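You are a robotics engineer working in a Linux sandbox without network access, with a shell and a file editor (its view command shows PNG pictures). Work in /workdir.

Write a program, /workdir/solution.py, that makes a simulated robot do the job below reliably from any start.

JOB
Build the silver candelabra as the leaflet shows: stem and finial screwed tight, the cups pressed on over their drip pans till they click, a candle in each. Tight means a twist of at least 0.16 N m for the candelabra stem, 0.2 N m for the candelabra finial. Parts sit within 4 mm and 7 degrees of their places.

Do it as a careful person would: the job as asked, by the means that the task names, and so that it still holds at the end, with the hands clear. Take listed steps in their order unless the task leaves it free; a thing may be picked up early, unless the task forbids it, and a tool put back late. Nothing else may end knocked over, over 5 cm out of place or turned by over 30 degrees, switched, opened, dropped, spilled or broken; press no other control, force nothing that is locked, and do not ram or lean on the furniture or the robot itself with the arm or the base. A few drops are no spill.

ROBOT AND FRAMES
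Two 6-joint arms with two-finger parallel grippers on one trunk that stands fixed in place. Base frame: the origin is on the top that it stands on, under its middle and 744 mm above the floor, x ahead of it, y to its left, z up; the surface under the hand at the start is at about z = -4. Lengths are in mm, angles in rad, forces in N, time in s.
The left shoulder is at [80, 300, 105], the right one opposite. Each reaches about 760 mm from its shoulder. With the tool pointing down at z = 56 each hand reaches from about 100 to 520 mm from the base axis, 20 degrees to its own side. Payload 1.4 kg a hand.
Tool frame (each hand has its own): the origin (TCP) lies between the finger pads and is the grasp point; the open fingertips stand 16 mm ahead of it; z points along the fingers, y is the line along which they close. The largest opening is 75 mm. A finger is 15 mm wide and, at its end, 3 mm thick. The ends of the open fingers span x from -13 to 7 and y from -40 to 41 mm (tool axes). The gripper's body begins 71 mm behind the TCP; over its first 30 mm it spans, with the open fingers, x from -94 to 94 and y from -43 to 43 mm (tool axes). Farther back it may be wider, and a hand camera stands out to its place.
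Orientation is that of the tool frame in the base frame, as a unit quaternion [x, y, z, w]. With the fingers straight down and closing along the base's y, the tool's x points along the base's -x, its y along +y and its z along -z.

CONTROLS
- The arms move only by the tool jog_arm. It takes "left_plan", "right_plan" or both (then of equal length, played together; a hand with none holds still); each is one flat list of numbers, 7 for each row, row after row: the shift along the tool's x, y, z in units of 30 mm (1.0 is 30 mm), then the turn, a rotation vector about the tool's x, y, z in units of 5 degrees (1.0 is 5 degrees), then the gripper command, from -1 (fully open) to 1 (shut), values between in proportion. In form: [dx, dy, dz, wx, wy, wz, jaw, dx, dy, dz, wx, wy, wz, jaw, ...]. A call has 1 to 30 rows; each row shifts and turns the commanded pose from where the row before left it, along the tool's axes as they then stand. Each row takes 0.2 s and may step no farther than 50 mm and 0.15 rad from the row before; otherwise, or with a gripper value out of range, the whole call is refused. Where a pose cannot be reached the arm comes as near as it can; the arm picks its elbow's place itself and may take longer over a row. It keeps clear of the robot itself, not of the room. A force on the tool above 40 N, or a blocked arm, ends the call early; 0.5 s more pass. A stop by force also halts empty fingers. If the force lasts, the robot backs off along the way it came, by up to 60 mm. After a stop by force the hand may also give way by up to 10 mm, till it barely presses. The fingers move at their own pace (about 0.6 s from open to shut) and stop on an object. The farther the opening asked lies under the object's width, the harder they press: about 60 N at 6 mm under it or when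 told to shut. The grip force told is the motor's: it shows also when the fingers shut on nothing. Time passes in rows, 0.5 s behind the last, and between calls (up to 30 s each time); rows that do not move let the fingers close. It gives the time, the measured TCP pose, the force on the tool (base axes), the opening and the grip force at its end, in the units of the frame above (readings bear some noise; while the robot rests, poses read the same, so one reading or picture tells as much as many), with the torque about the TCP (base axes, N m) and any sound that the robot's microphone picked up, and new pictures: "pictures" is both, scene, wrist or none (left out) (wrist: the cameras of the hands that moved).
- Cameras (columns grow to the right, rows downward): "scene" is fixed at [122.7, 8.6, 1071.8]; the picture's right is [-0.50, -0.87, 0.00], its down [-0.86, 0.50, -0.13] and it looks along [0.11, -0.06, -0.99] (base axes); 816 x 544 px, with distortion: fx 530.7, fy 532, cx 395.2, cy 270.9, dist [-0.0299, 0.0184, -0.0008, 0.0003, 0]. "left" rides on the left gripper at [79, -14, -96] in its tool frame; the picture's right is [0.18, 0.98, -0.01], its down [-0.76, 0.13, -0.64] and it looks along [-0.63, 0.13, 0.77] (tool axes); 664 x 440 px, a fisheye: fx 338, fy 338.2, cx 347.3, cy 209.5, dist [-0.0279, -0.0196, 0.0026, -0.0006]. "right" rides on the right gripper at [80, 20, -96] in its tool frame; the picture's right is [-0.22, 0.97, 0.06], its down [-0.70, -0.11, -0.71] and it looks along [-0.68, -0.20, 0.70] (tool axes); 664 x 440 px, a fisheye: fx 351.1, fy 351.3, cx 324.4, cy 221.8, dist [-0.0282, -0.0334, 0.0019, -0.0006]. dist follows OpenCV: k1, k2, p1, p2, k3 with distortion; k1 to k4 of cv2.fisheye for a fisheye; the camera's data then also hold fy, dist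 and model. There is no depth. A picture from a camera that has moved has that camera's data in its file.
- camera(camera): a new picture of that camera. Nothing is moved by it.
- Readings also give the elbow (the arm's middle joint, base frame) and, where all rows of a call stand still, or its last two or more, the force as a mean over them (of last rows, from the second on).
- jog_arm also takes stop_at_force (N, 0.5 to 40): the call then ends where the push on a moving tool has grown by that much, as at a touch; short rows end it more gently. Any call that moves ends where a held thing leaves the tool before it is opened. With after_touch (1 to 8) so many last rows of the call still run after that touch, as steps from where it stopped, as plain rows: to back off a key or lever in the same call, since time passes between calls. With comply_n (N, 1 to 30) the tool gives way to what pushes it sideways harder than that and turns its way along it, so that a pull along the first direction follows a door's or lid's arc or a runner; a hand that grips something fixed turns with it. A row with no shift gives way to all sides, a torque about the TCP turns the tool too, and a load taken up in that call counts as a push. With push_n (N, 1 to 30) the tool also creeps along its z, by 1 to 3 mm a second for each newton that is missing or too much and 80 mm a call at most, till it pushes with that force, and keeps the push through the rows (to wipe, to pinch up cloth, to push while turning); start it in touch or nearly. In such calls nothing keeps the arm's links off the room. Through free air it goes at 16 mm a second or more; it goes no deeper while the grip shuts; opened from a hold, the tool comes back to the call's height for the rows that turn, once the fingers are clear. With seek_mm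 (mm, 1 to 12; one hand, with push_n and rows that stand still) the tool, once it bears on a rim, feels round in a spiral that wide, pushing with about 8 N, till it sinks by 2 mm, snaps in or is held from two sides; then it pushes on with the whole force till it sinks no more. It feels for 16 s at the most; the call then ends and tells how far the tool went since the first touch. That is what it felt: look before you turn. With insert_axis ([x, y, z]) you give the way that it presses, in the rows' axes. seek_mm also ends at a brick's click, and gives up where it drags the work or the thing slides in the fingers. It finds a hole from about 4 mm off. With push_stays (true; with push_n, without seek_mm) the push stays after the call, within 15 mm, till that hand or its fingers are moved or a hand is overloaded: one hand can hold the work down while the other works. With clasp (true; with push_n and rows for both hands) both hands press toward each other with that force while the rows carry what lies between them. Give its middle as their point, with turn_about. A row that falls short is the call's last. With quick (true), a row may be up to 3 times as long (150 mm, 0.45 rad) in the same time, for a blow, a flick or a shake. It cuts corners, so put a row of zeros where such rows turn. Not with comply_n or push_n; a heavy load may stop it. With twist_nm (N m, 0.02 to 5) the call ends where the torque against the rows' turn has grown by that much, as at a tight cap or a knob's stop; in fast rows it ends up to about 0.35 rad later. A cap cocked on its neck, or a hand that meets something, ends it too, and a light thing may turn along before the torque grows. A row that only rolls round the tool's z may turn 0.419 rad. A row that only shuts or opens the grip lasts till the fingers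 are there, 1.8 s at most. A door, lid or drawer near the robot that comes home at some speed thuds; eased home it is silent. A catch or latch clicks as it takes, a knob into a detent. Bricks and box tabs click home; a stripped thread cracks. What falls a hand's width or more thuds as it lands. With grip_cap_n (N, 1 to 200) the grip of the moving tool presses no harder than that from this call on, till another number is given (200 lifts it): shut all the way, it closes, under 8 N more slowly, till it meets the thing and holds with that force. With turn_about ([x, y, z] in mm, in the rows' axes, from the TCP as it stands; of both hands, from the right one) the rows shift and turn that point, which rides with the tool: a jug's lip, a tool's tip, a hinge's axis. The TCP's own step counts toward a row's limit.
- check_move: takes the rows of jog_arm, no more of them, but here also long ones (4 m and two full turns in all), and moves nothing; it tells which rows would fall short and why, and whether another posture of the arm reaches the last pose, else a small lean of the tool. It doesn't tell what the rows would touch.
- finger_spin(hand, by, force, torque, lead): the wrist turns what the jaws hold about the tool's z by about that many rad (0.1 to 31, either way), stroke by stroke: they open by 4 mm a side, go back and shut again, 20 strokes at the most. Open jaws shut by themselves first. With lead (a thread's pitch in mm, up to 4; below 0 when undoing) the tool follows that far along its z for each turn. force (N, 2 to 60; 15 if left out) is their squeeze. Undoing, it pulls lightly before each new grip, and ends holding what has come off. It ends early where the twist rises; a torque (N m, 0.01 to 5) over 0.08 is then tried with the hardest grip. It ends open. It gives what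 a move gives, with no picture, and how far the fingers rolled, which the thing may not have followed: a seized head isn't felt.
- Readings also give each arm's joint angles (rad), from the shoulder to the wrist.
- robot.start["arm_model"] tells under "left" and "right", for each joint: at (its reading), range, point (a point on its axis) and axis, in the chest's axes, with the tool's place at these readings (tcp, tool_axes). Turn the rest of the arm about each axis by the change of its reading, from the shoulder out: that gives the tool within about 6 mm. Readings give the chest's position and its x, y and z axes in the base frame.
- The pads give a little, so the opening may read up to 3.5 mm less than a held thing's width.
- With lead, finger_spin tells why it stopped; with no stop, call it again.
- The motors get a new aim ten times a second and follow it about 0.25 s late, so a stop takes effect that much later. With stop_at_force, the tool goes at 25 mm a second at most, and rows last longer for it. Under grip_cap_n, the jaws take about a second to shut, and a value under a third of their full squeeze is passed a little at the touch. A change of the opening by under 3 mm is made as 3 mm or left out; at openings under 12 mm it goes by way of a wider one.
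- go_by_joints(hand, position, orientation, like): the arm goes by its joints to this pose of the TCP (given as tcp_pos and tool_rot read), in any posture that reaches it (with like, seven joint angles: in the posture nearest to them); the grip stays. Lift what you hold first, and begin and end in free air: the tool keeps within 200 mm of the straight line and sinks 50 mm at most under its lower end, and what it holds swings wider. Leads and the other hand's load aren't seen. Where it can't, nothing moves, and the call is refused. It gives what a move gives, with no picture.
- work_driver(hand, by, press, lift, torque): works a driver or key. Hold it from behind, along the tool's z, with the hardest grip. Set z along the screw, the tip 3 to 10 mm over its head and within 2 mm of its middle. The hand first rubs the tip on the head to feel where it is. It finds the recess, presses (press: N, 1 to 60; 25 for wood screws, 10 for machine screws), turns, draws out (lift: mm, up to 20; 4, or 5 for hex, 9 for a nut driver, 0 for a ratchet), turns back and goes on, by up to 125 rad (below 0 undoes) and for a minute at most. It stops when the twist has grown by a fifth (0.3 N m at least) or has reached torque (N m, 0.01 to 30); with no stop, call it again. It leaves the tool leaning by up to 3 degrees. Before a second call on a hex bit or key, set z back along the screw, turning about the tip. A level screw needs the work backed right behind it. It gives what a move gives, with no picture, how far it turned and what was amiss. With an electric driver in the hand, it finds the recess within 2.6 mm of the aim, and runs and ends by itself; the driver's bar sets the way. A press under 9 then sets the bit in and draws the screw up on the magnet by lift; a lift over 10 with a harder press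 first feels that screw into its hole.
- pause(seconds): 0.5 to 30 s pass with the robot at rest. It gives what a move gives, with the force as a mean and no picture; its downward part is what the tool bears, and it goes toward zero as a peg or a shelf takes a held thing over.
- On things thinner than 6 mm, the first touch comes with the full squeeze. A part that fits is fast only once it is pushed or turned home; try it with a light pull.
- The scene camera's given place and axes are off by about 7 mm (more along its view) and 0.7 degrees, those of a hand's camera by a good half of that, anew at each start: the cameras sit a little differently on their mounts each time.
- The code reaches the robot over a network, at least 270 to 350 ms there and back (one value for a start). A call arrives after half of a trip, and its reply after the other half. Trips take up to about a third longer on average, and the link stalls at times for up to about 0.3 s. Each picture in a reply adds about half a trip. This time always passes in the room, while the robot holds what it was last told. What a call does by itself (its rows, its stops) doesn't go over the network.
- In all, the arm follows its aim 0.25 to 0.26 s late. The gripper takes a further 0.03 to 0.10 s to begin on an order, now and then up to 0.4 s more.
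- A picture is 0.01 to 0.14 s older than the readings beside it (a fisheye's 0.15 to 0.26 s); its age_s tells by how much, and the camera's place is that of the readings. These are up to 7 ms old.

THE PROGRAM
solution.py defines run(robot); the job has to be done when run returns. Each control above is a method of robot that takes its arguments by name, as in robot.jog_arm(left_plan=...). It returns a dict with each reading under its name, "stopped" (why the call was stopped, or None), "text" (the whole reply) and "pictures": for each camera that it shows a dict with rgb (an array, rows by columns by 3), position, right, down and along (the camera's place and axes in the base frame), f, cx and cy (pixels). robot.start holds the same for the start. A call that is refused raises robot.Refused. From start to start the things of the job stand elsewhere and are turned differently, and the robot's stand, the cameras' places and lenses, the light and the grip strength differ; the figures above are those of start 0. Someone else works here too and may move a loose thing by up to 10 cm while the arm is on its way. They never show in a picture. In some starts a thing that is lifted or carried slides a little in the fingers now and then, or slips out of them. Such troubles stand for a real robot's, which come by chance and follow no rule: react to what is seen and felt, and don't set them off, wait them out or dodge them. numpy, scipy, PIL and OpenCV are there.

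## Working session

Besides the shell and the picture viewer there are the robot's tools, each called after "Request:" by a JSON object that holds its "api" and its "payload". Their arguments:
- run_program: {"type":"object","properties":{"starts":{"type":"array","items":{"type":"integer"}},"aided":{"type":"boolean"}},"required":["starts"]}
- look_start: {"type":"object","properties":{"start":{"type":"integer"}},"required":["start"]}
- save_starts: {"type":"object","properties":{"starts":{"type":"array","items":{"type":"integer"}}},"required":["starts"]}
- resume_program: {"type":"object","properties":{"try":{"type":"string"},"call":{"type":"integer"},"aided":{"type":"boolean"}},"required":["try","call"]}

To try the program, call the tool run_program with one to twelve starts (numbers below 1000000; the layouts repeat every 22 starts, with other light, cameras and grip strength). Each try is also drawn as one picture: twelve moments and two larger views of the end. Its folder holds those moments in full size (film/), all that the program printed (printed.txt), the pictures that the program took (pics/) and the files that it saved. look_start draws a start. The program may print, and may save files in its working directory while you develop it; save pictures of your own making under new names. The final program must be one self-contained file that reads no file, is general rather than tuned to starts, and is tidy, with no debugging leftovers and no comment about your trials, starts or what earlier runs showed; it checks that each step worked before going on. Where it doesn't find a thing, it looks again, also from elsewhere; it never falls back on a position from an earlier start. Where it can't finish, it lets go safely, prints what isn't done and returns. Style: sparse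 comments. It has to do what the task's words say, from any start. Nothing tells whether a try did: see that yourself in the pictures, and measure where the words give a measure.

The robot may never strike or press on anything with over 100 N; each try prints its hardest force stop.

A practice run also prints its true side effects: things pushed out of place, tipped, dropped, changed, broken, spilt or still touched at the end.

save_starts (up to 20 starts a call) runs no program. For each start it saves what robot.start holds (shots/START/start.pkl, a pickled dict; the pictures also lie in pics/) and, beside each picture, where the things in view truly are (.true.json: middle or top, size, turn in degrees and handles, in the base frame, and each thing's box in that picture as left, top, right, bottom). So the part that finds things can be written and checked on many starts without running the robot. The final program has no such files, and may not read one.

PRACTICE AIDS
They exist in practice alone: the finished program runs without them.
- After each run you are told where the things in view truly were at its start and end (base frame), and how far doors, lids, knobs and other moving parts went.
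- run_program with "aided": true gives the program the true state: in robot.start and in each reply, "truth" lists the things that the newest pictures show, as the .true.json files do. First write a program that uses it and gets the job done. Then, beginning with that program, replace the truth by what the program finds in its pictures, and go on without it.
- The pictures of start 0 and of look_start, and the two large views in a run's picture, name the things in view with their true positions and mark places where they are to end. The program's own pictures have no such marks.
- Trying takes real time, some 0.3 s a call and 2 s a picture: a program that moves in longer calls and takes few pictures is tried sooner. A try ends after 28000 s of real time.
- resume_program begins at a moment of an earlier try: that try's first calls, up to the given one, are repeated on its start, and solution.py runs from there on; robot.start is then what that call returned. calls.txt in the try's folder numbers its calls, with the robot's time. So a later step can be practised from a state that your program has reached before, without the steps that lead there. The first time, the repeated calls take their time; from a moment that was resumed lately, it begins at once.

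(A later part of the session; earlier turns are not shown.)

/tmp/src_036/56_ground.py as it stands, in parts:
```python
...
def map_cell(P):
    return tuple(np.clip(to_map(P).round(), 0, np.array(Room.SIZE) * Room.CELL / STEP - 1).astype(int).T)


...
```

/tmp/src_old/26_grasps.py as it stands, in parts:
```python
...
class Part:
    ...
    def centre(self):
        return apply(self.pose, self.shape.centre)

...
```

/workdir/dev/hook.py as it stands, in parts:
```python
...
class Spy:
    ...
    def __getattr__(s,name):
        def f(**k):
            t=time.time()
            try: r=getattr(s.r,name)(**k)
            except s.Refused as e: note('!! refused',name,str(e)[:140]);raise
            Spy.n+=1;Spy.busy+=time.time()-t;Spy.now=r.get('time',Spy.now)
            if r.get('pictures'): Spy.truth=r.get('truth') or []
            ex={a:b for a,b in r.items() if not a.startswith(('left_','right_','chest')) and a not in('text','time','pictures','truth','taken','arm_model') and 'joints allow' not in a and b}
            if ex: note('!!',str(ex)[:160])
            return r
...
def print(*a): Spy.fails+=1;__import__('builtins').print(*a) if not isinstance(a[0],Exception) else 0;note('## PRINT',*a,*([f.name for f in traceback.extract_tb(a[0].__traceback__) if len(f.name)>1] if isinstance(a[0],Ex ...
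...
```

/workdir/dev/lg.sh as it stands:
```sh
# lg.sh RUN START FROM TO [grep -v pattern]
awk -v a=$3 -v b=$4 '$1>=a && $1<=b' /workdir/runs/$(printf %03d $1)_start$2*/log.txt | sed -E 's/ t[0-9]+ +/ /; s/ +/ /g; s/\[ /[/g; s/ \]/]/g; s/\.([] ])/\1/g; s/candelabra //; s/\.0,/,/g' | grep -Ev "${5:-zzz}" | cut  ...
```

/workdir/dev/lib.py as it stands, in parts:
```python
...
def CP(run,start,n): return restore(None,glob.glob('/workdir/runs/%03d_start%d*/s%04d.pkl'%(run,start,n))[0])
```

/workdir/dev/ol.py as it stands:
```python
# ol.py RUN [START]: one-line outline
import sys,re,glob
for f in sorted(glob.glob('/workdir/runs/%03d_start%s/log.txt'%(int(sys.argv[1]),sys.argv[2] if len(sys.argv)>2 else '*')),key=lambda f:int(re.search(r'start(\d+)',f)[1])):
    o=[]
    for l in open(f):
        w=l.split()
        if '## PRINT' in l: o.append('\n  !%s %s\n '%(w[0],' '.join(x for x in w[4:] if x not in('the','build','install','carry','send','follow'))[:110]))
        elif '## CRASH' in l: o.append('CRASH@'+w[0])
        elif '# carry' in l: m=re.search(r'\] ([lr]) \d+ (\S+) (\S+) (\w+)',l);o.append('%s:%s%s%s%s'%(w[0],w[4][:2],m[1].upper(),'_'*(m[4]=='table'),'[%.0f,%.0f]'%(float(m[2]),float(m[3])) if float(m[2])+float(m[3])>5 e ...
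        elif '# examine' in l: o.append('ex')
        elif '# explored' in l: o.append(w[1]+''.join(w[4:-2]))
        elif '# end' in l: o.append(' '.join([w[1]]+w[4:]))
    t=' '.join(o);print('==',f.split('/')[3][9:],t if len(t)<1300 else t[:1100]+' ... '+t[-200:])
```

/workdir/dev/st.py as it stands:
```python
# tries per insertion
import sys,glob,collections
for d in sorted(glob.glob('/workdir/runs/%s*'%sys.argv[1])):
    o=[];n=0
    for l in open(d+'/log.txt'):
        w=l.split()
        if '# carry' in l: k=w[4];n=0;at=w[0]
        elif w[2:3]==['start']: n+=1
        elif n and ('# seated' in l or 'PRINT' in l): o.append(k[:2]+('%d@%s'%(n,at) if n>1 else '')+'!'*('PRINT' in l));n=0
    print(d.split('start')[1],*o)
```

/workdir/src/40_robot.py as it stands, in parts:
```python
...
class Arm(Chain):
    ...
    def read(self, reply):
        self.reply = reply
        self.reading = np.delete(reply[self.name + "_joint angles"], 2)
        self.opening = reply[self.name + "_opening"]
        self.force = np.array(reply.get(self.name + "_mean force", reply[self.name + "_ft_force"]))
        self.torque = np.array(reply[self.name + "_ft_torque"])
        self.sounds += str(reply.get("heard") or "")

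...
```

```bash
cd /workdir; for s in 117 119 115 116 120; do python3 dev/ol.py 037 $s | grep -v '^ *$' | cut -c1-330; done; python3 dev/st.py 037 | cut -c1-300
```

```text
== 117 t226{} 103:stR 200:huR 
  !209 hub is gone insert reach move check_hold
  233:huR 267:fiR 399:arL 434:arL 487:arR_ 508:arR 543:arR_[4,1] 574:arR_ 607:arL[7,5] 640:paR 674:paR 704:paR 745:paR 779:cuR 815:cuR_ 832:cuL ex 883:cuR_ 902:cuL ex 949:cuR_[6,0] 
  !960 cup is gone set_down put_down reach move check_hold
  ex 
  !1113 cup is gone examine
  !1325 a cup is not to be found
  !1550 a cup is not to be found
  !1777 a cup is not to be found
  t4889 real 5464 busy 4619 cpu 592 mem 382
== 119 t232{} 103:stR_ 121:stL 408:cuR_ 477:huR 
  !481 right arm stopped: row 8 (row 8: arm would meet robot's body; short by 5.0 mm and 0.0 rad) pick take_hold clos
  494:huR 527:fiR 665:arL 702:arR_ 735:arR 
  !746 arm sits badly in fingers insert check_hold
  769:arR_ 788:arL_[2,10] 936:arL_ 956:arL_ 986:arR 1022:arL 1060:arL 1098:paR 1138:paR 1171:paR 1206:paR 1243:cuR 1283:cuR ex 1328:cuR_ 1348:cuL ex 1395:cuR_ 1417:cuR_ 1433:cuR 
  !1497 cup does not sit right insert check_seat
  1646:paL_ ex 1687:paR_[0,inf] 1704:paR_[1,inf] 1721:paL_ ex 1767:paR 
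  !1772 pan is gone pick take_hold
  ex 1801:paR_ 1833:paL_[1,7] 1865:paL_[1,7] t4514 real 5519 busy 4666 cpu 547 mem 371
== 115 t230{} 103:stR 281:huR 
  !291 hub is gone insert reach move check_hold
  319:huR_ 336:huR 371:fiR 511:arL 545:arL 
  !555 arm is gone pick check_hold
  568:arL 601:arR_[4,1] 635:arL 683:arL_ 716:arL_ 
  !721 arm is gone pick take_hold
  838:arR_ 870:arR_ 888:arR_[0,inf] 921:arR[3,22] 984:paR 1036:paR 1072:paR 1113:paR 1149:cuR ex 1199:cuR 1240:cuR_ 1258:cuL 1291:cuR_ 1310:cuR 1350:caR 1385:caR 1419:caR 1455:caR 
  !1507 The candelabra is built.
  t3603 real 4797 busy 3956 cpu 536 mem 374
== 116 t224{} 103:stR 196:huR ex 241:fiL_ 259:fiL 395:arL 429:arL_ 461:arR 494:arR_[3,2] 
  !507 arm is gone pick take_hold
  521:arL_ 549:arL 582:arR[2,4] 632:paR 666:paR 703:paR 737:paR 769:cuR 809:cuR 848:cuR_ 866:cuR 901:cuR_ 918:cuR 963:caR 994:caR 1027:caR 1059:caR 
  !1107 The candelabra is built.
  t2687 real 3853 busy 3234 cpu 367 mem 375
== 120 t221{} 103:stR 254:huR 287:fiL_ 306:fiR 
  !439 finial is not tight screw
  472:arL 507:arL 555:arL_ 589:arL 630:arR 666:paR 697:paR 729:paR 
  !764 pan does not sit right insert check_seat
  778:paL 810:paR 848:cuR 890:cuR 929:cuR_ 947:cuR 987:cuR_ 1004:cuR 1040:caR 1077:caR ex 1124:caR 1165:caR 
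  !1214 The candelabra is built.
  t2789 real 4132 busy 3367 cpu 441 mem 378
114 st hu fi ar ar ar3@671 ar pa pa pa6@880!
115 st hu fi ar ar ar2@635 ar2@921 pa pa pa pa cu cu cu cu ca ca ca ca
116 st hu fi ar ar ar ar2@582 pa pa pa pa cu cu cu cu ca ca ca ca
117 st hu fi ar ar2@434 ar ar pa pa pa pa cu cu cu
118 st hu fi
119 st hu fi ar ar ar ar pa pa pa pa cu cu cu cu2@1433!
120 st hu fi ar ar2@507 ar ar pa pa pa! pa pa cu cu cu cu ca ca ca ca
121 st hu fi2@246 ar ar ar2@513 ar
130 st
```

```bash
cd /workdir; sh dev/lg.sh 37 114 880 1000 "match" | head -120
```

```text
880 T drip pan [236, -45, 161.0] yaw -71.0 tilt 2 d [-6.6 -2.3 -0.2]
880 check_seat rl pan 0.35 [-0.6 -1.2 -0.8] [1.1 0.9 -0.4]
880 # seated pan [0 0 0] 0.0 False
880 # carry pan [340 493 13] l 6 0.4 0.2 seat [366 11 156] lean 26
887 take_hold l pan 0.27 [-0.4 -1.6 1.3] [0.3 -1.1 -1.3]
891 hold l pan 0.29 [-1.6 0.2 -0.7] [-0.3 -0.1 0.4]
891 picked 49.4
891 T drip pan [236, -45, 161.0] yaw -71.0 tilt 2 d [-106.8 -521.1 107.8]
891 insert
897 hold lr pan 0.25 [1.3 -0.5 -2.1] [1.2 -0.2 -0.4]
897 T drip pan [415, -118, 161.0] yaw 166.0 tilt 2 d [47.2 -131 -38.5]
900 hold lr pan 0.31 [-1.1 0.1 1.2] [0.1 -0.3 -0.3]
900 T drip pan [415, -118, 161.0] yaw 166.0 tilt 2 d [45.8 -126.4 -20.4]
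900 start [-2 -0.1 19.9] tilt [0.1 -6.8 1.4] F [-3.1 3.3 -3.3]
901 landed [-1.4 1.9 10.5] tilt [1 -7.1 0.3] F [2.6 -1.9 2]
902 slid [1.2 3.4 2] tilt [1.9 -7.7 -0] F [2.4 -2.9 2.1]
903 upright [1.5 7.8 -10.8] tilt [2.1 -0.7 0] F [3.3 -2.4 2.4]
904 sink 0 [4.9 12.7 -20.8] tilt [2.4 -0.7 0.2] F [3 -2.4 3.1]
906 hold lr pan 0.22 [-1.4 -0.2 1.6] [-0 -1.3 -0.4]
906 T drip pan [236, -45, 161.0] yaw -71.0 tilt 2 d [-123.4 -60.9 19.8]
906 seen [1.8 11.9 -20.3] tilt [1.3 0.1 0.5] F [3 -2.4 2.8]
910 hold lr pan 0.27 [-0.8 0.1 0.8] [-0 -0.7 0.3]
910 T drip pan [415, -118, 161.0] yaw 166.0 tilt 2 d [44.1 -129.9 -17.8]
912 start [-0.3 3 19.1] tilt [-7 0.3 0.2] F [0.6 -1.1 -0.4]
913 landed [1.7 5.8 7.3] tilt [-6 -0.4 0.3] F [2.7 -3 2.3]
914 slid [3.2 6.2 -4.6] tilt [-4.1 -0.9 0.1] F [-3.5 2.2 -2.2]
915 upright [4.4 9.7 -18.5] tilt [2.2 -0.9 0.2] F [-4.2 2.9 -2.8]
921 hold lr pan 0.26 [-1.9 0.7 2.3] [-0.2 -0.6 -0.2]
921 T drip pan [415, -118, 161.0] yaw 166.0 tilt 2 d [39.5 -128.2 -17.4]
922 start [1.8 -2.7 19.1] tilt [4.5 4.9 -0.1] F [-2.2 1.2 -2.3]
923 landed [2.5 -0.2 10.9] tilt [5.5 4.7 0] F [3.1 -3.4 2.2]
924 slid [1.8 4 2.7] tilt [6.8 4.3 0.4] F [3.9 -1.7 2.3]
925 upright [4.7 8.1 -13.2] tilt [2.8 -0.9 0.1] F [3.8 -3.1 2.8]
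931 hold lr pan 0.28 [3.6 -0.6 -4.4] [-0 1.4 0.1]
931 T drip pan [236, -45, 161.0] yaw -71.0 tilt 2 d [-130 -63 -23.3]
936 start [3.5 1.3 14.8] tilt [-3.8 4.4 0.7] F [-0.5 -0.1 -2.1]
937 landed [1.5 6.2 14.5] tilt [-4.6 5 -0.3] F [1.7 -1.9 2.3]
938 slid [4.4 6.4 3] tilt [-2.3 3.8 0.6] F [-2.5 2.6 -3.1]
939 upright [5.5 7.5 -10.8] tilt [2.2 -0.7 0] F [-3 2.9 -2.5]
944 hold lr pan 0.31 [0.3 -0.1 -0.3] [0 0.2 -0.1]
944 T drip pan [415, -118, 161.0] yaw 166.0 tilt 2 d [46.6 -126.1 -20.5]
947 start [-3.8 -0.3 20.2] tilt [-0.1 -7.3 -1.1] F [-0.5 0.5 -0.9]
948 landed [-3.1 0.6 13.9] tilt [0.1 -7.2 0.4] F [1.8 -2.5 1.7]
949 slid [0.7 5.8 3.5] tilt [2.3 -7.3 -0.3] F [2 -3.9 2.6]
950 upright [2.1 10.7 -12.6] tilt [2.9 -1.2 -0.5] F [3.1 -2.9 1.4]
955 hold lr pan 0.27 [-1.2 -0 1.3] [-0.2 -0.6 -0.2]
955 T drip pan [415, -118, 161.0] yaw 166.0 tilt 2 d [39.8 -127.1 -20.2]
956 start [0 -4 18.8] tilt [6.4 -0.2 0.8] F [2 -2 2.1]
957 landed [0.1 -3.1 10.4] tilt [7.3 -0.2 0.2] F [2.9 -3.9 2.1]
958 slid [2.3 4.7 -1.8] tilt [9.4 -0.8 0.1] F [4.6 -3 2.4]
959 upright [4.4 11.4 -17.4] tilt [3.1 -0.8 0.4] F [3 -2.4 2]
960 ## PRINT the pan does not go in build install carry insert
960 # recover
967 hold l pan 0.29 [-0.1 0.2 0] [-0.1 -0.1 0.1]
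973 put_down l pan 0.21 [-0.4 5.6 -1.8] [3.7 0.7 -0.2]
986 peek [151.6 -44.5 9.6] [977, 983, 986]
986 search pan[370 -248]1.2 | pan[154 -50]1.1 pan[154 -49]1.1 pan[389 -254]0.7
1000 peek [332.3 -78.4 129.2] [992, 997, 1000]
1000 refit lrr host10 0.26 [-1.3 0.6 0.6] [0 0 0.7]
1000 inspect lrr pan 0.40 [-0.5 -0.1 0] [-0.4 -0.7 0.1]
1000 inspect lrr pan 0.34 [-0.4 -1.8 -0.7] [-0.4 -0.4 0.4]
1000 inspect lrr hub 0.25 [-0.1 -0.1 -0.4] [-0.6 -0.4 -0.8]
1000 inspect lrr stem 0.24 [0.3 0.1 0.1] [-0 -0.7 -0.2]
1000 inspect lrr arm 0.36 [-0.3 -0.4 1.3] [-0.4 -0.2 -0.8]
1000 inspect lrr arm 0.30 [-0.3 0.4 0.5] [-0.4 -0.8 0.5]
1000 inspect lrr arm 0.31 [-0.4 -0.3 1.2] [2 0.2 0.4]
1000 inspect lrr finial 0.26 [0.1 0.7 -0.6] [-0.3 -0.7 -0.2]
1000 inspect lrr arm 0.24 [-0.6 -0.6 1.5] [0.4 0.5 0.3]
1000 # end real 2930 busy 2434 cpu 243 mem 375
```

```bash
cd /workdir; cat src/58_search.py | cut -c1-200; sh dev/lg.sh 37 114 0 110 | grep -v "^.* [lr] " | head -20
```

```text
# ---------------------------------------------------------------- finding the parts

NEEDED = {"foot": 1, "candle": 4, "pan": 4, "hub": 1, "stem": 1, "arm": 4, "finial": 1, "cup": 4}
PLAIN = {"foot": 0.26, "candle": 0.42, "pan": 0.3, "hub": 0.18, "stem": 0.17, "arm": 0.2, "finial": 0.17, "cup": 0.18}
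RESTS = {"foot": [0], "candle": [0, 90], "pan": [0, 180], "hub": [0], "stem": [0, 94], "arm": [0, 80, 100, -80, -100],
         "finial": [0, 87], "cup": [0, 77, 97, 180]}
END_FOR_END = turned(np.eye(4), about(1, np.pi), np.array([35, 0, 7]))
LEVELS = np.array([8, 15, 23, 34, 60])
PIXEL, TILE, SLIDE = 1.25, 44, 26
SHIFTS = np.stack(np.meshgrid(*[np.arange(-22, 23, 2)] * 2, np.arange(-3, 19, 3), indexing="ij"), -1)


def lying(shape, R):
    """The pose, so turned, in which the shape touches the plane z = 0 with its middle over the origin."""
    return frame(R, -(R @ shape.centre) * [1, 1, 0] - (R[..., 2, :] @ shape.skin.T).min(-1)[..., None] * UP)


def core(kind):
    """Points well within a part's outline."""
    return SHAPES[kind].sparse * (1 if kind == "arm" else np.array([0.7, 0.7, 1]))


@functools.cache
def resting(kind):
    """The poses in which a part can rest over the origin, and the map cells that its bulk covers in each."""
    shape, poses = SHAPES[kind], []
    for angle in RESTS[kind]:
        count = 9 if kind == "hub" else int(shape.radius) if angle % 180 or kind == "arm" else 1
        R = about(2, np.arange(count) * 2 * np.pi / (36 if kind == "hub" else count)) @ about(0, angle * DEG)
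        poses += list(lying(shape, R))
    bulk = core(kind)[np.linspace(0, len(shape.sparse) - 1, 40).astype(int)]
    return np.array(poses), np.round(apply(np.array(poses), bulk)[..., :2] / STEP).astype(int)


@functools.lru_cache(3000)
def outline(kind, direction):
    shape = SHAPES[kind]
    P, T, w = shape.edges(shape.centre + 350 * unit(direction), 2)
    some = np.linspace(0, len(P) - 1, min(len(P), 90)).astype(int)
    return np.float32([P[some], P[some] + T[some]]), np.float32(w[some] / w[some].sum())


class Glimpse:
    """A view's edges around a point, sorted by direction, so that outlines can be slid over them."""

    def __init__(self, view, centre):
        self.eye, self.centre, self.half = view.eye, centre, 68 + SLIDE
        z = unit(centre - view.eye)
        x = unit(np.cross(view.pose[:3, 1], z))
        self.axes, steps = np.array([x, np.cross(z, x), z]), np.arange(-self.half, self.half + 1)[:, None] * PIXEL
        uv, flat = view.project(centre + steps * x + steps[:, None] * self.axes[1]), copy.copy(view)
        flat.rgb, flat.valid, flat.edges = sample(view.rgb, uv), sample(view.usable(), uv), None
        energy, a, b, _ = np.moveaxis(flat.tensor(), -1, 0)
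        layers = []
        for angle in np.arange(8) * np.pi / 8:
            aligned = a * np.float32(np.cos(2 * angle)) + b * np.float32(np.sin(2 * angle))
            g, step = (np.maximum(energy + aligned, 0) / 2) ** 0.75, np.round([np.sin(angle), np.cos(angle)]).astype(int)
            peak = (g >= np.roll(g, step, (0, 1))) & (g >= np.roll(g, -step, (0, 1)))
            layer = cv2.dilate(peak * np.clip(aligned / (energy + 1e-9), 0, 1) ** 3 * g / (g + 0.7), None)
            layers.append(blur(layer, 0.8) - 0.7 * blur(layer, 5))
        self.windows = np.lib.stride_tricks.sliding_window_view(np.array(layers), (2 * SLIDE + 1,) * 2, (1, 2))
        self.shifts = np.clip(self.pixels(centre + SHIFTS).round().astype(int) + SLIDE, 0, 2 * SLIDE) @ [1, 2 * SLIDE + 1]

    def pixels(self, P):
        X = (P - self.eye) @ self.axes.T
        return X[..., :2] / X[..., 2:] * (norm(self.centre - self.eye) / PIXEL)

    def support(self, kind, pose):
        """How well the part's outline meets edges, for each of the shifts."""
        ends, w = outline(kind, tuple(np.round(-7 * self.axes[2] @ pose[:3, :3])))
        at, ahead = self.pixels(apply(pose, ends))
        direction = (np.round(heading(ahead - at) * 8 / np.pi).astype(int) + 4) % 8
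        u, v = np.clip(at.round().astype(int) + self.half - SLIDE, 0, 2 * (self.half - SLIDE)).T
        return (w @ self.windows[direction, v, u].reshape(len(w), -1))[self.shifts]


def guesses(views, table, maps, tiles, kinds):
    """For each kind, likely poses with their support, best first."""
    found, reach = {kind: [] for kind in kinds}, len(SHIFTS) // 2
    windows = np.lib.stride_tricks.sliding_window_view(np.pad(maps, [(60, 60), (60, 60), (0, 0)]), SHIFTS.shape[:2], (0, 1))
    for rank, cell in enumerate(tiles):
        origin, glimpses = np.r_[from_map(cell), table], None
        for kind in kinds:
            (poses, bulk), best = resting(kind), []
            rows, cols = np.moveaxis(bulk + cell + 60 - reach, -1, 0)
            cover = windows[rows, cols, int(kind == "candle")].mean(1)
            tops = cover.max((1, 2))
            for k in np.argsort(-tops)[:min(60, (tops > 0.75).sum())]:
                glimpses = glimpses or [Glimpse(v, origin + 20 * UP) for v in best_views(views, origin + 15 * UP, 4)]
                pose = shifted(poses[k], origin)
                score = sum((g.support(kind, pose) for g in glimpses), 0 * SHIFTS[..., 0]) / (len(glimpses) + 1)
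                score += 0.5 * np.minimum(cover[k, ..., None] - 0.9, 0) - rank / 4000
                best.append((score.max(), shifted(pose, SHIFTS.reshape(-1, 3)[score.argmax()])))
            found[kind] += sorted(best, key=lambda b: -b[0])[:2]
    return {kind: sorted(found[kind], key=lambda b: -b[0]) for kind in kinds}


def peaks(image, least, count):
    """Map cells whose tiles cover the highest parts of the image."""
    image, cells, half = image.copy(), [], TILE // STEP // 2
    while len(cells) < count and image.max() > least:
        cells.append(np.array(np.unravel_index(image.argmax(), image.shape)))
        i, j = np.maximum(cells[-1], half)
        image[i - half:i + half + 1, j - half:j + half + 1] = 0
    return cells


def gaps(part, other):
    return other.shape.distance(apply(inv(other.pose) @ part.pose, part.shape.sparse))


def lustre(view, P):
    """Polished silver shows more edges than what is around it, and is bright somewhere. Under 0 it is doubtful."""
    uv, energy, light = view.project(P[None]), view.tensor()[..., 0], tones(view)[..., 0]
    busy, around = energy / (energy + norm(P[0] - view.eye) / 135), view.valid > 0
    shine = np.percentile(sample(light, uv), 97) - np.median(light[around])
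    return 2.4 * (sample(busy, uv).mean() - busy[around].mean() - 0.32) + 2.5 * min(shine + 0.12, 0)


def overlap(part, others):
    """Whether the part would lie within one of the others."""
    return any(np.clip(2 - gaps(a, b), 0, 6).mean() > 0.4 for p in others for a, b in ((part, p), (p, part))
               if norm(p.centre - part.centre) < p.shape.radius + part.shape.radius)


class Chart:
    """Views of the table, and what they agree on at each height over it."""

    def __init__(self, ground, views, bodies=()):
        self.ground, self.views, self.bodies = ground, [], bodies
        self.sums = np.zeros((len(LEVELS), *ground.top.shape, 4), np.float32)
        for view in views:
            self.add(view)

    def add(self, view):
        self.views.append(view)
        things = self.ground.things(view, self.bodies)
        for total, z in zip(self.sums, LEVELS):
            flat, w = flatten(view, things, self.ground.table + z)
            total += flat * w[..., None]

    def maps(self):
        best = 0
        for total in self.sums:
            best = np.maximum(best, total[..., :3] / (total[..., 3:] - total[..., 1:2] * np.float32([0.8, 0, 0.8]) + 0.05))
        return best

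    def merit(self, part, others):
        """Fits the part to the views; from about 1 on it is plainly there."""
        near = [v.around(part.centre, part.shape.radius + 35) for v in best_views(self.views, part.centre, 5)]
        others = [p for p in others if gaps(part, p).min() < 60 or p.placed]
        bodies = [p.body for p in others]
        part.pose, score = fit(near, *part.body, freedom(3, 7), bodies, stages=(2.0, 1.2, 0.9, 0.8), thin=2)
        P = apply(part.pose, part.shape.sparse)
        inner = apply(part.pose, core(part.kind))
        shown = [(v, inner[(sample(v.valid, v.project(inner[None]))[0] > 0) & ~concealed(P, v.eye, bodies)]) for v in near]
        counts = [len(points) for _, points in shown]
        if sum(counts) == 0:
            return 0.0
        silver = sum(len(points) * lustre(v, points) for v, points in shown if len(points)) / sum(counts)
        bonus = 0 if part.kind in ("foot", "pan", "candle") else min(silver, 0.22)
        gap = np.min([P[:, 2] - self.ground.table] + [gaps(part, p) for p in others])
        racked = part.kind in ("candle", "arm", "pan") and tilt(part.pose) < 0.3
        misfit = max(gap - 5, 0 if racked else -3 - gap, 0)
        return score / PLAIN[part.kind] * min(1, sum(counts) / len(P) / 2.4) ** 0.5 + bonus - 0.08 * misfit

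    def glints(self, known, doubt):
        """Where silver may lie that is not known yet."""
        taken = footprint([p for p in known if p not in self.ground.trays + self.ground.mats], 10)
        return blur(self.maps()[..., ::2].sum(-1) / 1.8 * ~taken, 3) - doubt

    def search(self, wanted, known, doubt, count=100):
        """Finds up to so many parts of each kind, large ones first. Also returns the near misses."""
        found, unsure, maps = [], [], self.maps()
        there = np.clip((np.dstack([maps[..., ::2].max(-1), maps[..., 1]]) - 0.14) / 0.22, 0, 1)
        for kinds in (["foot"], ["candle"], ["pan", "hub", "stem", "arm", "finial", "cup"]):
            promise = (blur(there[..., 0], 16) - 0.5 * blur(there[..., 0], 45) - doubt - footprint(known, 50) if kinds == ["foot"] else
                       blur(maps[..., 1], 2) - doubt if kinds == ["candle"] else self.glints(known + found, doubt))
            tiles = peaks(promise, 0.14, count if len(kinds) > 1 else 25)
            for kind, options in guesses(self.views, self.ground.table, there, tiles, [k for k in kinds if wanted.get(k)]).items():
                tried = []
                for k, part in enumerate(Part(kind, pose) for _, pose in options):
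                    if any(norm(apply(part.pose - pose, part.shape.box)).max() < 5 for _, pose in options[:k]):
                        continue
                    sure = [p for p in known + found if p.kind in NEEDED] + [p for merit, p in tried if merit > 1.25]
                    if len(tried) < 5 * wanted[kind] + 6 and not overlap(part, sure):
                        merit = self.merit(part, known + found)
                        if kind == "arm" and 0.6 < merit < 1.3:
                            twin = Part(kind, part.pose @ END_FOR_END)
                            merit, part = max((merit, part), (self.merit(twin, known + found), twin), key=first)
                        tried.append((merit - doubt[map_cell(part.centre)] / 2, part))
                for merit, part in sorted(tried, key=lambda t: -t[0]):
                    part.merit = merit
                    if merit > 0.7 and not overlap(part, [p for p in known + found if p.kind in NEEDED]):
                        enough = sum(p.kind == kind for p in found) == wanted[kind]
                        (found if merit > 1 and not enough else unsure).append(part)
        return found, unsure
103 search | pan[370 -248]1.2 pan[370 -248]1.2 pan[353 583]1.1 pan[371 -248]0.9 pan[371 -248]0.9
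109 peek [314.5 -467.6 9.6] [106, 109]
109 search cup[315 -467]1.1 |
109 # explored {} table -5.4
```

```bash
cd /workdir; cat dev/at.py | cut -c1-220; python3 dev/at.py 37 114 340 493 13 0 110 45 / 370 -248 15 0 110 45 2>&1 | tail -3
```

```text
# at.py RUN START x y z FROM TO [half] : crops of all views in that call range that see the point (appends rows with several argument groups split by /)
exec(open('/workdir/dev/lib.py').read())
rows=[]
for a in ' '.join(sys.argv[1:]).split('/'):
    a=[float(x) for x in a.split()];P0=np.array(a[2:5]);half=a[7] if len(a)>7 else 55;row=[];c=[]
    for f in sorted(glob.glob('/workdir/runs/%03d_start%d/v*.pkl'%tuple(a[:2]))):
        n=int(f[-8:-4])
        if a[5]<=n<=a[6]:
            v=loadview(f);uv=v.project(P0[None])[0]
            if 20<uv[0]<640 and 20<uv[1]<420 and (P0-v.eye)@v.pose[:3,2]>0: c.append((norm(P0-v.eye),n,v))
    for _,n,v in sorted(c,key=first)[:5]:
        z=unit(P0-v.eye);x=unit(np.cross(v.pose[:3,1],z));y=np.cross(z,x);g=np.linspace(-half,half,240)
        uv=v.project(P0+g[None,:,None]*x+g[:,None,None]*y).astype(np.float32);im=cv2.remap(np.ascontiguousarray(v.rgb[...,::-1]),uv[...,0],uv[...,1],cv2.INTER_CUBIC)
        cv2.putText(im,str(n),(3,14),0,.5,(0,0,255),1);row.append(im)
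    rows.append(row)
paste(rows)
```

```bash
cd /workdir; export OMP_NUM_THREADS=1; python3 dev/at.py 37 114 340 493 13 0 110 45 / 37 114 370 -248 15 0 110 45 / 37 114 353 583 15 0 110 45 2>&1 | tail -3; cat > /tmp/p.py <<'EOF'
exec(open('/workdir/dev/lib.py').read())
B=CP(37,114,109)
B=B[0] if isinstance(B,tuple) else B
for p in B.room.parts: print(p.kind,p.centre.round(),'%.2f'%p.merit, B.doubt[map_cell(p.centre)].round(2))
EOF
python3 /tmp/p.py
```

```text
foot [333. -77.  18.] 1.87 0.0
candle [ 387. -371.   52.] 1.31 0.0
candle [ 300. -404.   52.] 1.22 0.0
candle [ 467. -368.   51.] 1.19 0.0
candle [ 220. -409.   52.] 1.16 0.0
pan [ 450. -244.   15.] 1.39 0.0
pan [ 211. -258.   16.] 1.30 0.0
pan [ 291. -253.   18.] 1.29 0.0
pan [340. 493.  13.] 1.27 0.3
hub [122. -20.   5.] 1.32 0.0
stem [ 464. -124.    8.] 1.27 0.0
arm [455. 213.  13.] 2.20 0.0
arm [350. 180.  13.] 2.16 0.0
arm [213. 239.  13.] 1.99 0.0
arm [471.  88.   9.] 1.53 0.0
finial [468. -23.   7.] 1.20 0.0
cup [ 231. -163.    7.] 1.37 0.0
cup [ 150. -137.    8.] 1.22 0.0
cup [ 249. -346.   14.] 1.14 0.0
cup [ 315. -467.    9.] 1.11 0.0
```

View /tmp/m.png

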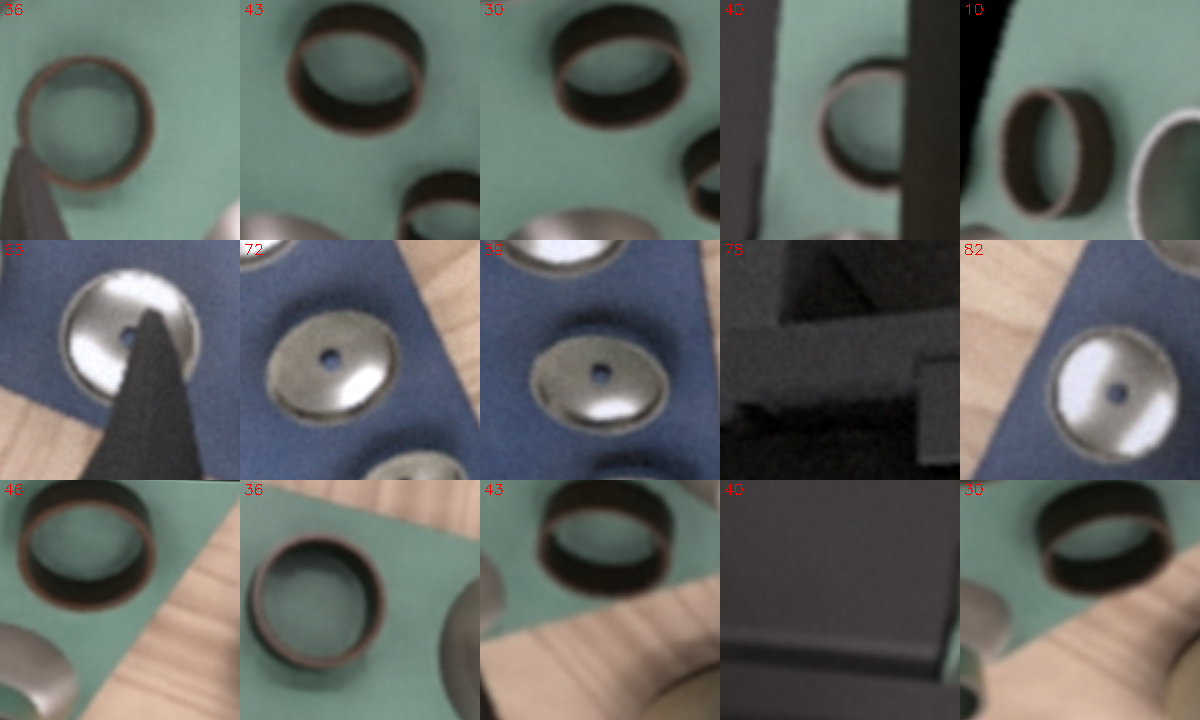

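```bash
cd /workdir; cat dev/ev.py | cut -c1-260; cat dev/cups.py | tail -12 | cut -c1-260; grep -n "def tones" -A12 src/56_ground.py; grep -n "def things" -A22 src/56_ground.py | cut -c1-180
```

```text
# offline explore on all recorded sweeps: ev.py 0|1
exec(open('/workdir/dev/lib.py').read());exec(open('/workdir/dev/cups.py').read())
_s=Chart.search
def search(*a): R[:]=_s(*a);return R
Chart.search=search;R=[]
for r,s in WORLDS[int(sys.argv[1])::2]:
    t=time.time();H,Vs=swept(r,s);H.explore();T=truths(s);real=lambda p:any(k==p.kind and norm(p.centre[:2]-c)<26 for k,c in T)
    f=lambda p:'%s%s%.2f'%(p.kind[:3],p.centre[:2].round().astype(int),p.merit)
    print(s,'%.0fs'%(time.time()-t),'low',*[f(p) for p in R[0] if real(p) and p.merit<1.15],'FALSE'*any(not real(p) for p in R[0]),*[f(p) for p in R[0] if not real(p)],'| miss',*['%s%s'%(k,c.round()) for k,c in T if not any(k==p.kind and norm(p.centre[:2]-c)<2
    pickle.dump([(p.kind,p.pose,p.merit) for p in R[0]],open(f'/workdir/dev/cal/P{s}.pkl','wb'))
def truths(s):
    W=pickle.load(open(f'/workdir/dev/cal/W{s%22}.pkl','rb'))
    return [(k,apply(p,SHAPES[k].centre)[:2]) for k,p in W['parts'] if k!='cup']+[('cup',np.array(c,float)) for c in CUPS[s%22]]
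def swept(r,s):
    """Builder whose sweep gives the recorded views"""
    class Rb: start=pickle.load(open(f'/workdir/shots/{s%22}/start.pkl','rb'))
    H=Builder(Rb());Vs=[]
    for f in sorted(glob.glob('/workdir/runs/%03d_start%d/v*.pkl'%(r,s))):
        if r>24 and int(f[-8:-4])>103: break
        v=loadview(f);v.arm=[a for a in H.arms if a.name==v.d['arm']][0];v.arm.mount=v.d['mount'];v.joints=[v.d['q'],v.d['q2']];v.openings=[v.d['opening'],v.d['o2']];v.clutter=robot_in(v);v.d=None;Vs.append(v)
    H.sweep=lambda:Vs;H.seek=lambda *a:None
    return H,Vs
9:def tones(view):
10-    """Log brightness, red over green and blue over green, without the camera's cast."""
11-    L = np.log(blur(view.rgb.astype(np.float32), 0.7) + 10)
12-    return np.dstack([L[..., 1], L[..., 0] - L[..., 1], L[..., 2] - L[..., 1]]) - view.arm.cast
13-
14-
15-def tone_bins(values):
16-    return np.ravel_multi_index(np.moveaxis(((values - TONE_LOW) / TONE_BIN).astype(int), -1, 0), TONE_BINS, "clip")
17-
18-
19-def from_above(view, P):
20-    """Where the points lie in the picture, and how well it shows them from above."""
21-    uv, rays = view.project(P), view.eye - P
141:    def things(self, view, bodies):
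142-        """For each pixel, how much it is unlike the ground, red, and near a glint; and its weight."""
143-        values, edges = tones(view), copy.copy(view).tensor()[..., 0]
144-        red, odd = np.clip((values[..., 1] - 0.35) / 0.25, 0, 1), self.surprise[view.arm][tone_bins(values)]
145-        weight = view.usable().copy()
146-        for shape, pose in (p.body for p in self.trays + self.mats):
147-            ends = shape.creases[:, None, :3] + shape.creases[:, None, 3:6] * [[-3], [3]]
148-            cv2.polylines(weight, view.project(apply(pose, ends)).round().astype(np.int32), False, 0, 5)
149-        for shape, pose in bodies:
150-            cv2.fillConvexPoly(weight, cv2.convexHull(view.project(apply(pose, shape.sparse)).astype(np.int32)), 0)
151-        silver = (0.55 * odd + 0.45 * edges / (edges + 3)) * (1 - cv2.dilate(red, None))
152-        glint = cv2.morphologyEx(values[..., 0], cv2.MORPH_TOPHAT, np.ones((11, 11)))
153-        glint = cv2.dilate(glint * (1 - cv2.dilate(red, np.ones((7, 7)))) * weight, np.ones((7, 7)))
154-        return np.dstack([silver, red, np.clip((glint - 0.11) / 0.28, 0, 1), np.ones_like(odd)]) * weight[..., None]
155-
156-    def register(self, view):
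157-        """Corrects a later view's pose by the grain of the table."""
158-        texture = grain(view, np.clip(450 / (view.eye[2] - self.table), 1.2, 3), False)[..., 0]
159-        flat, w = flatten(view, texture, self.table)
160-        valid, rates, gaps = self.wood & (w > 0.1), [], []
161-        for i, j in 10 * np.argwhere(cv2.blur(np.float32(valid), (29, 29))[20:-20:10, 20:-20:10] > 0.7) + 20:
162-            patch = np.s_[i - 17:i + 18, j - 17:j + 18]
163-            if (match := slip(self.pattern[patch], flat[patch] * valid[patch], 6)) is not None:
```

```bash
cd /workdir; sh dev/lg.sh 37 117 935 1115 "match|inspect" | head -50; echo; sh dev/lg.sh 37 119 1417 1690 "match|inspect" | head -100
```

```text
937 check_seat l cup 0.31 [1.5 -0.4 0.7] [1.8 1.9 0.4]
937 # seated cup [0 0 0.7] 0.0 True
937 # examine cup [710.4 -510.2 11.1] 1.27
949 peek [710.4 -510.2 11.1] [943, 946, 949]
949 # carry cup [711 -510 14] r 63 6.1 0.0 table [469 -160 7] lean 54
952 take_hold r cup 0.35 [0.1 -1.3 -1.5] [-0.7 0.8 0.3]
959 hold r cup 0.36 [-0.5 -0.1 -1.1] [-0.9 -1 -0.7]
959 picked 26.6
960 !! {'stopped': 'stopped in row 7 (right hand): the held thing left the tool; the commanded pose is now the measured one', 'hea
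960 ## PRINT the cup is gone build install carry set_down put_down reach move follow send send check_hold
960 # recover
975 peek [305.4 -170.8 147.1] [967, 970, 975]
975 refit llr host15 0.24 [0.3 0.2 0.2] [0 0 1.3]
975 look_into cup [365.5 -87 175.7] arm [271.8 -214.2 147.4] 1.3205642265081405
984 peek [689.9 -459.4 12.9] [978, 981, 984]
984 search |
991 peek [753 -567 12.9] [987, 991]
991 search |
997 peek [523 -377 12.9] [994, 997]
997 search |
1096 search |
1102 peek [569 -63 12.9] [1099, 1102]
1102 search cup[564 -63]1.1 |
1102 # examine cup [564.2 -62.5 19.4] 1.09
1113 peek [564.2 -62.5 19.4] [1105, 1108, 1113]
1113 ## PRINT the cup is gone build install examine
1113 # recover

1417 put_down r cup 0.30 [7.5 -0.3 0.9] [0.2 0.3 7.6]
1417 # carry cup [228 -221 13] r 112 0.5 0.0 table [176 -188 9] lean 90
1420 take_hold r cup 0.30 [-0.1 -1.4 1.3] [-1.9 -0.2 -0.2]
1424 hold r cup 0.39 [0.1 0.3 0.7] [0.8 -0 -0.8]
1424 picked 25.6
1427 hold r cup 0.35 [0.4 -0.3 -0.2] [0.4 1.1 0.9]
1433 put_down r cup 0.29 [0.9 -0.3 0.6] [1.9 0.8 -0.1]
1433 # carry cup [167 -173 13] r 4 0.5 0.5 seat [318 -436 163] lean 40
1436 take_hold r cup 0.35 [0 -0.6 -0.7] [-2.3 -0.7 0.2]
1441 hold r cup 0.41 [-0.5 -0.1 -0.8] [0.5 1 -0.8]
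1441 picked 25.7
1441 insert
1448 hold rl cup 0.39 [-0.1 -0.2 0.3] [0.1 -0 -0]
1452 hold rl cup 0.35 [1.3 0.2 -3.5] [-3.1 7.1 -1.3]
1457 start [-1.4 1 17.7] tilt [-0.2 -6.4 -0.1] F [0.7 -0.8 -0.1]
1460 landed [-2.5 2.6 16.7] tilt [1.7 -7.3 -0.1] F [1 0 4.1]
1461 slid [-1.3 4.1 14.6] tilt [1.7 -6.8 0.5] F [-2.4 3.4 4.7]
1462 slid [-1 4.6 14.7] tilt [1.8 -6.4 0.8] F [-2.3 3.1 4.5]
1463 slid [-0.9 4.9 14.4] tilt [1.9 -6 1.1] F [-1.8 3.2 4.8]
1464 slid [-0.4 4.7 14.4] tilt [1.9 -5.9 1.4] F [-2.1 4.2 5.5]
1465 upright [-0.7 4.8 15.7] tilt [0.9 0 -0.2] F [-1.6 1.5 1.7]
1470 hold rl cup 0.30 [0.7 0.2 -0.8] [-0 0 -0.1]
1473 start [0.1 2.3 16.8] tilt [-7.2 -0.9 -0.7] F [-0.6 -0.5 -0.4]
1474 landed [0.6 1.5 10.8] tilt [-7.1 -0.1 -0.2] F [2.6 -0.5 1.6]
1475 slid [0.9 -1.9 10] tilt [-7.1 0 -0.2] F [3 0.1 3.5]
1476 upright [2.5 -1.1 6.8] tilt [0.1 -0.3 -0.4] F [3.1 -0.7 3.7]
1477 sink 0 [3.6 1.1 4.9] tilt [0.8 -0.2 -0.1] F [1.9 -0.9 5]
1478 sink 0 [2.5 3.3 4.6] tilt [0.8 -0.2 0.2] F [-0.6 0.7 4.3]
1479 sink 1 [2.8 3.6 5] tilt [0.5 0 -0.1] F [0.8 -1.9 5.2]
1480 sink 2 [3.3 3.6 3.4] tilt [0.3 -0 -0.1] F [1 -1.7 6.1]
1481 sink 0 [2.8 4.8 3.4] tilt [0.5 -0.1 0.1] F [-1 0.5 3.8]
1483 hold rl cup 0.32 [-1.4 -0.3 1.7] [-0.3 0 -0.5]
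1483 seen [4.1 7.3 3.5] tilt [0.4 -0.3 -0.6] F [-0.4 0.9 4.5]
1486 press 8 [6.6 6.3 0.9] tilt [-0.3 -0.1 -0.4] F [-1 1.9 9.9] o 25.7
1487 press 12 [6.2 4.4 -1] tilt [-0.2 -0.3 -0.2] F [1.3 -1.4 11.4] o 25.7
1488 press 16 [6.6 3.3 -3.3] tilt [-0.9 -0.2 -0.7] F [1.7 -1.8 14.4] o 25.7
1489 press 20 [8 1.6 -8.6] tilt [-1.8 0.1 -1.1] F [1.4 -2.2 17.4] o 25.7
1490 press 24 [9.4 0.1 -10] tilt [-2.1 0.2 -1.6] F [1.4 -1.6 21.2] o 25.7
1491 press 28 [10.4 -0.9 -11.4] tilt [-2.8 -0 -1.6] F [1.8 -3.5 25.9] o 25.7
1492 !! {'stopped': 'stopped in row 12 (right hand): the arm was blocked; the commanded pose is now the measured one', 'stops so f
1493 !! {'stops so far': 1}
1494 !! {'stops so far': 1}
1495 !! {'stops so far': 1}
1496 !! {'stops so far': 1}
1497 !! {'stops so far': 1}
1497 check_seat r cup 0.18 [-0.8 -1.2 3.2] [0.4 1.5 -0.1]
1497 ## PRINT the cup does not sit right build install carry insert check_seat
1497 # recover
1498 !! {'stops so far': 1}
1499 !! {'stops so far': 1}
1500 !! {'stops so far': 1}
1501 !! {'stops so far': 1}
1502 !! {'stops so far': 1}
1502 settle moved [-0.2 1.3 -2.7 0 0 1.2] lag [-0 1.4 -1.3 -0.6 -0.4 0.9]
1503 !! {'stops so far': 1}
1504 !! {'stops so far': 1}
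1505 !! {'stops so far': 1}
1506 !! {'stops so far': 1}
1507 !! {'stops so far': 1}
1508 !! {'stops so far': 1}
1509 !! {'stops so far': 1}
1510 !! {'stops so far': 1}
1511 !! {'stops so far': 1}
1511 peek [333.5 -335.2 149.1] [1503, 1506, 1511]
1511 refit llr host15 0.24 [-0.6 0.3 -0.2] [0 0 -0.6]
1511 look_into pan [321.4 -437.3 176.9] arm [325.9 -401.5 148.6] 1.44203029692173
1512 !! {'stops so far': 1}
1513 !! {'stops so far': 1}
1514 !! {'stops so far': 1}
1515 !! {'stops so far': 1}
1516 !! {'stops so far': 1}
1517 !! {'stops so far': 1}
1518 !! {'stops so far': 1}
1519 !! {'stops so far': 1}
1520 !! {'stops so far': 1}
1521 !! {'stops so far': 1}
1522 !! {'stops so far': 1}
1522 peek [333.4 -340.6 14.7] [1514, 1519, 1522]
1522 search |
1523 !! {'stops so far': 1}
1524 !! {'stops so far': 1}
1525 !! {'stops so far': 1}
1526 !! {'stops so far': 1}
1527 !! {'stops so far': 1}
1528 !! {'stops so far': 1}
1529 !! {'stops so far': 1}
1530 !! {'stops so far': 1}
1531 !! {'stops so far': 1}
1531 peek [461 -427 14.7] [1528, 1531]
1531 search |
1532 !! {'stops so far': 1}
1533 !! {'stops so far': 1}
1534 !! {'stops so far': 1}
1535 !! {'stops so far': 1}
1536 !! {'stops so far': 1}
1537 !! {'stops so far': 1}
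1537 peek [219 -455 14.7] [1534, 1537]
1537 search |
1538 !! {'stops so far': 1}
1539 !! {'stops so far': 1}
```

```bash
cd /workdir; sed -i "s/and 'joints allow' not in a and b}/and 'joints allow' not in a and 'so far' not in a and b}/" dev/hook.py; ls runs/037_start119/f14[4-9]* runs/037_start119/f151* runs/037_start117/f095*| xargs -n1 basename | tr '\n' ' '; cat dev/mont.py | head -20; python3 dev/mont.py 5 0.8 runs/037_start117/f095[29]* runs/037_start119/f145[12]_hold* runs/037_start119/f148[23]_hold* runs/037_start119/f1497_check* runs/037_start119/f15{03,06,11}_refit*
```

```text
f0952_take_hold_cup.jpg f0959_hold_cup.jpg f1441_hold_cup.jpg f1447_hold_cup.jpg f1447_match_host15.jpg f1447_match_host2.jpg f1448_hold_cup.jpg f1448_match_host15.jpg f1448_match_host2.jpg f1451_hold_cup.jpg f1451_match_host15.jpg f1451_match_host2.jpg f1452_hold_cup.jpg f1452_match_host15.jpg f1452_match_host2.jpg f1469_hold_cup.jpg f1469_match_host15.jpg f1469_match_host2.jpg f1470_hold_cup.jpg f1470_match_host15.jpg f1470_match_host2.jpg f1482_hold_cup.jpg f1482_match_host15.jpg f1482_match_host2.jpg f1483_hold_cup.jpg f1483_match_host15.jpg f1483_match_host2.jpg f1497_check_seat_cup.jpg f1497_match_host15.jpg f1497_match_host2.jpg f1511_inspect_arm.jpg f1511_inspect_cup.jpg f1511_inspect_finial.jpg f1511_inspect_hub.jpg f1511_inspect_pan.jpg f1511_inspect_stem.jpg f1511_refit_host15.jpg import sys
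from PIL import Image
def mont(files,cols=2,scale=1,out='/tmp/m.png'):
    I=[Image.open(f).convert('RGB') for f in files]
    I=[i.resize((int(i.width*scale),int(i.height*scale)),Image.LANCZOS) for i in I]
    w=max(i.width for i in I);h=max(i.height for i in I)
    W=Image.new('RGB',(w*cols,h*((len(I)+cols-1)//cols)))
    for k,i in enumerate(I): W.paste(i,((k%cols)*w,(k//cols)*h))
    W.save(out)
if __name__=='__main__': mont(sys.argv[3:],int(sys.argv[1]),float(sys.argv[2]))
```

View /tmp/m.png

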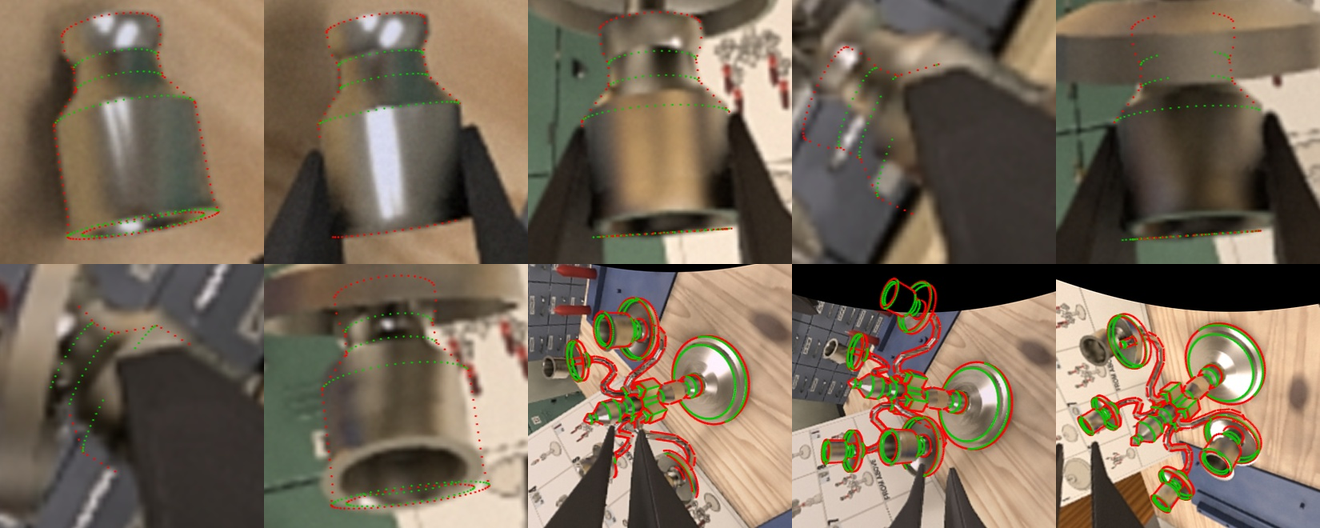

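```bash
cd /workdir; export OMP_NUM_THREADS=1; python3 dev/at.py 37 119 321 -437 180 1497 1512 60 / 37 119 321 -437 180 1440 1490 60 / 37 119 321 -437 180 1513 1893 60; grep -n "seated\|carry pan" runs/037_start119/log.txt | sed -n 8,24p | cut -c1-150
```

```text
399:1022 t2394 # seated arm [-0.8 -0.   0. ] 2.2 False
441:1060 t2484 # seated arm [-0.8 -0.   0. ] 2.2 False
486:1098 t2561 # seated arm [-0.8 -0.   0. ] 2.2 False
487:1098 t2561 # carry pan [ 125. -485.   21.] r 6 0.1 0.2 seat [ 348. -246.  162.] lean 26
540:1138 t2650 # seated pan [0. 0. 0.] 0.0 False
541:1138 t2650 # carry pan [ 282. -511.   20.] r 8 0.2 0.2 seat [ 428. -358.  162.] lean 33
593:1171 t2728 # seated pan [0. 0. 0.] 0.0 False
594:1171 t2728 # carry pan [ 361. -523.   20.] r 6 0.3 0.3 seat [ 318. -436.  161.] lean 26
648:1206 t2810 # seated pan [0. 0. 0.] 0.0 False
649:1206 t2810 # carry pan [ 203. -499.   22.] r 10 0.1 0.5 seat [ 238. -328.  161.] lean 40
703:1243 t2888 # seated pan [0. 0. 0.] 0.0 False
753:1283 t3003 # seated cup [ 0.  -0.   1.1] 0.0 True
804:1319 t3100 # seated cup [0.  0.  1.5] 0.0 True
856:1383 t3270 # seated cup [0. 0. 1.] 0.0 True
1128:1646 t3908 # carry pan [295. 297.  19.] l 60 1.1 0.1 table [ 169. -171.   -0.] lean 18
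1180:1687 t4010 # carry pan [ 165. -169.   15.] r 29 0.4 inf table [ 277. -194.   38.] lean 162
1204:1704 t4047 # carry pan [ 257. -192.   13.] r 29 0.6 inf table [ 106. -129.   30.] lean 162
```

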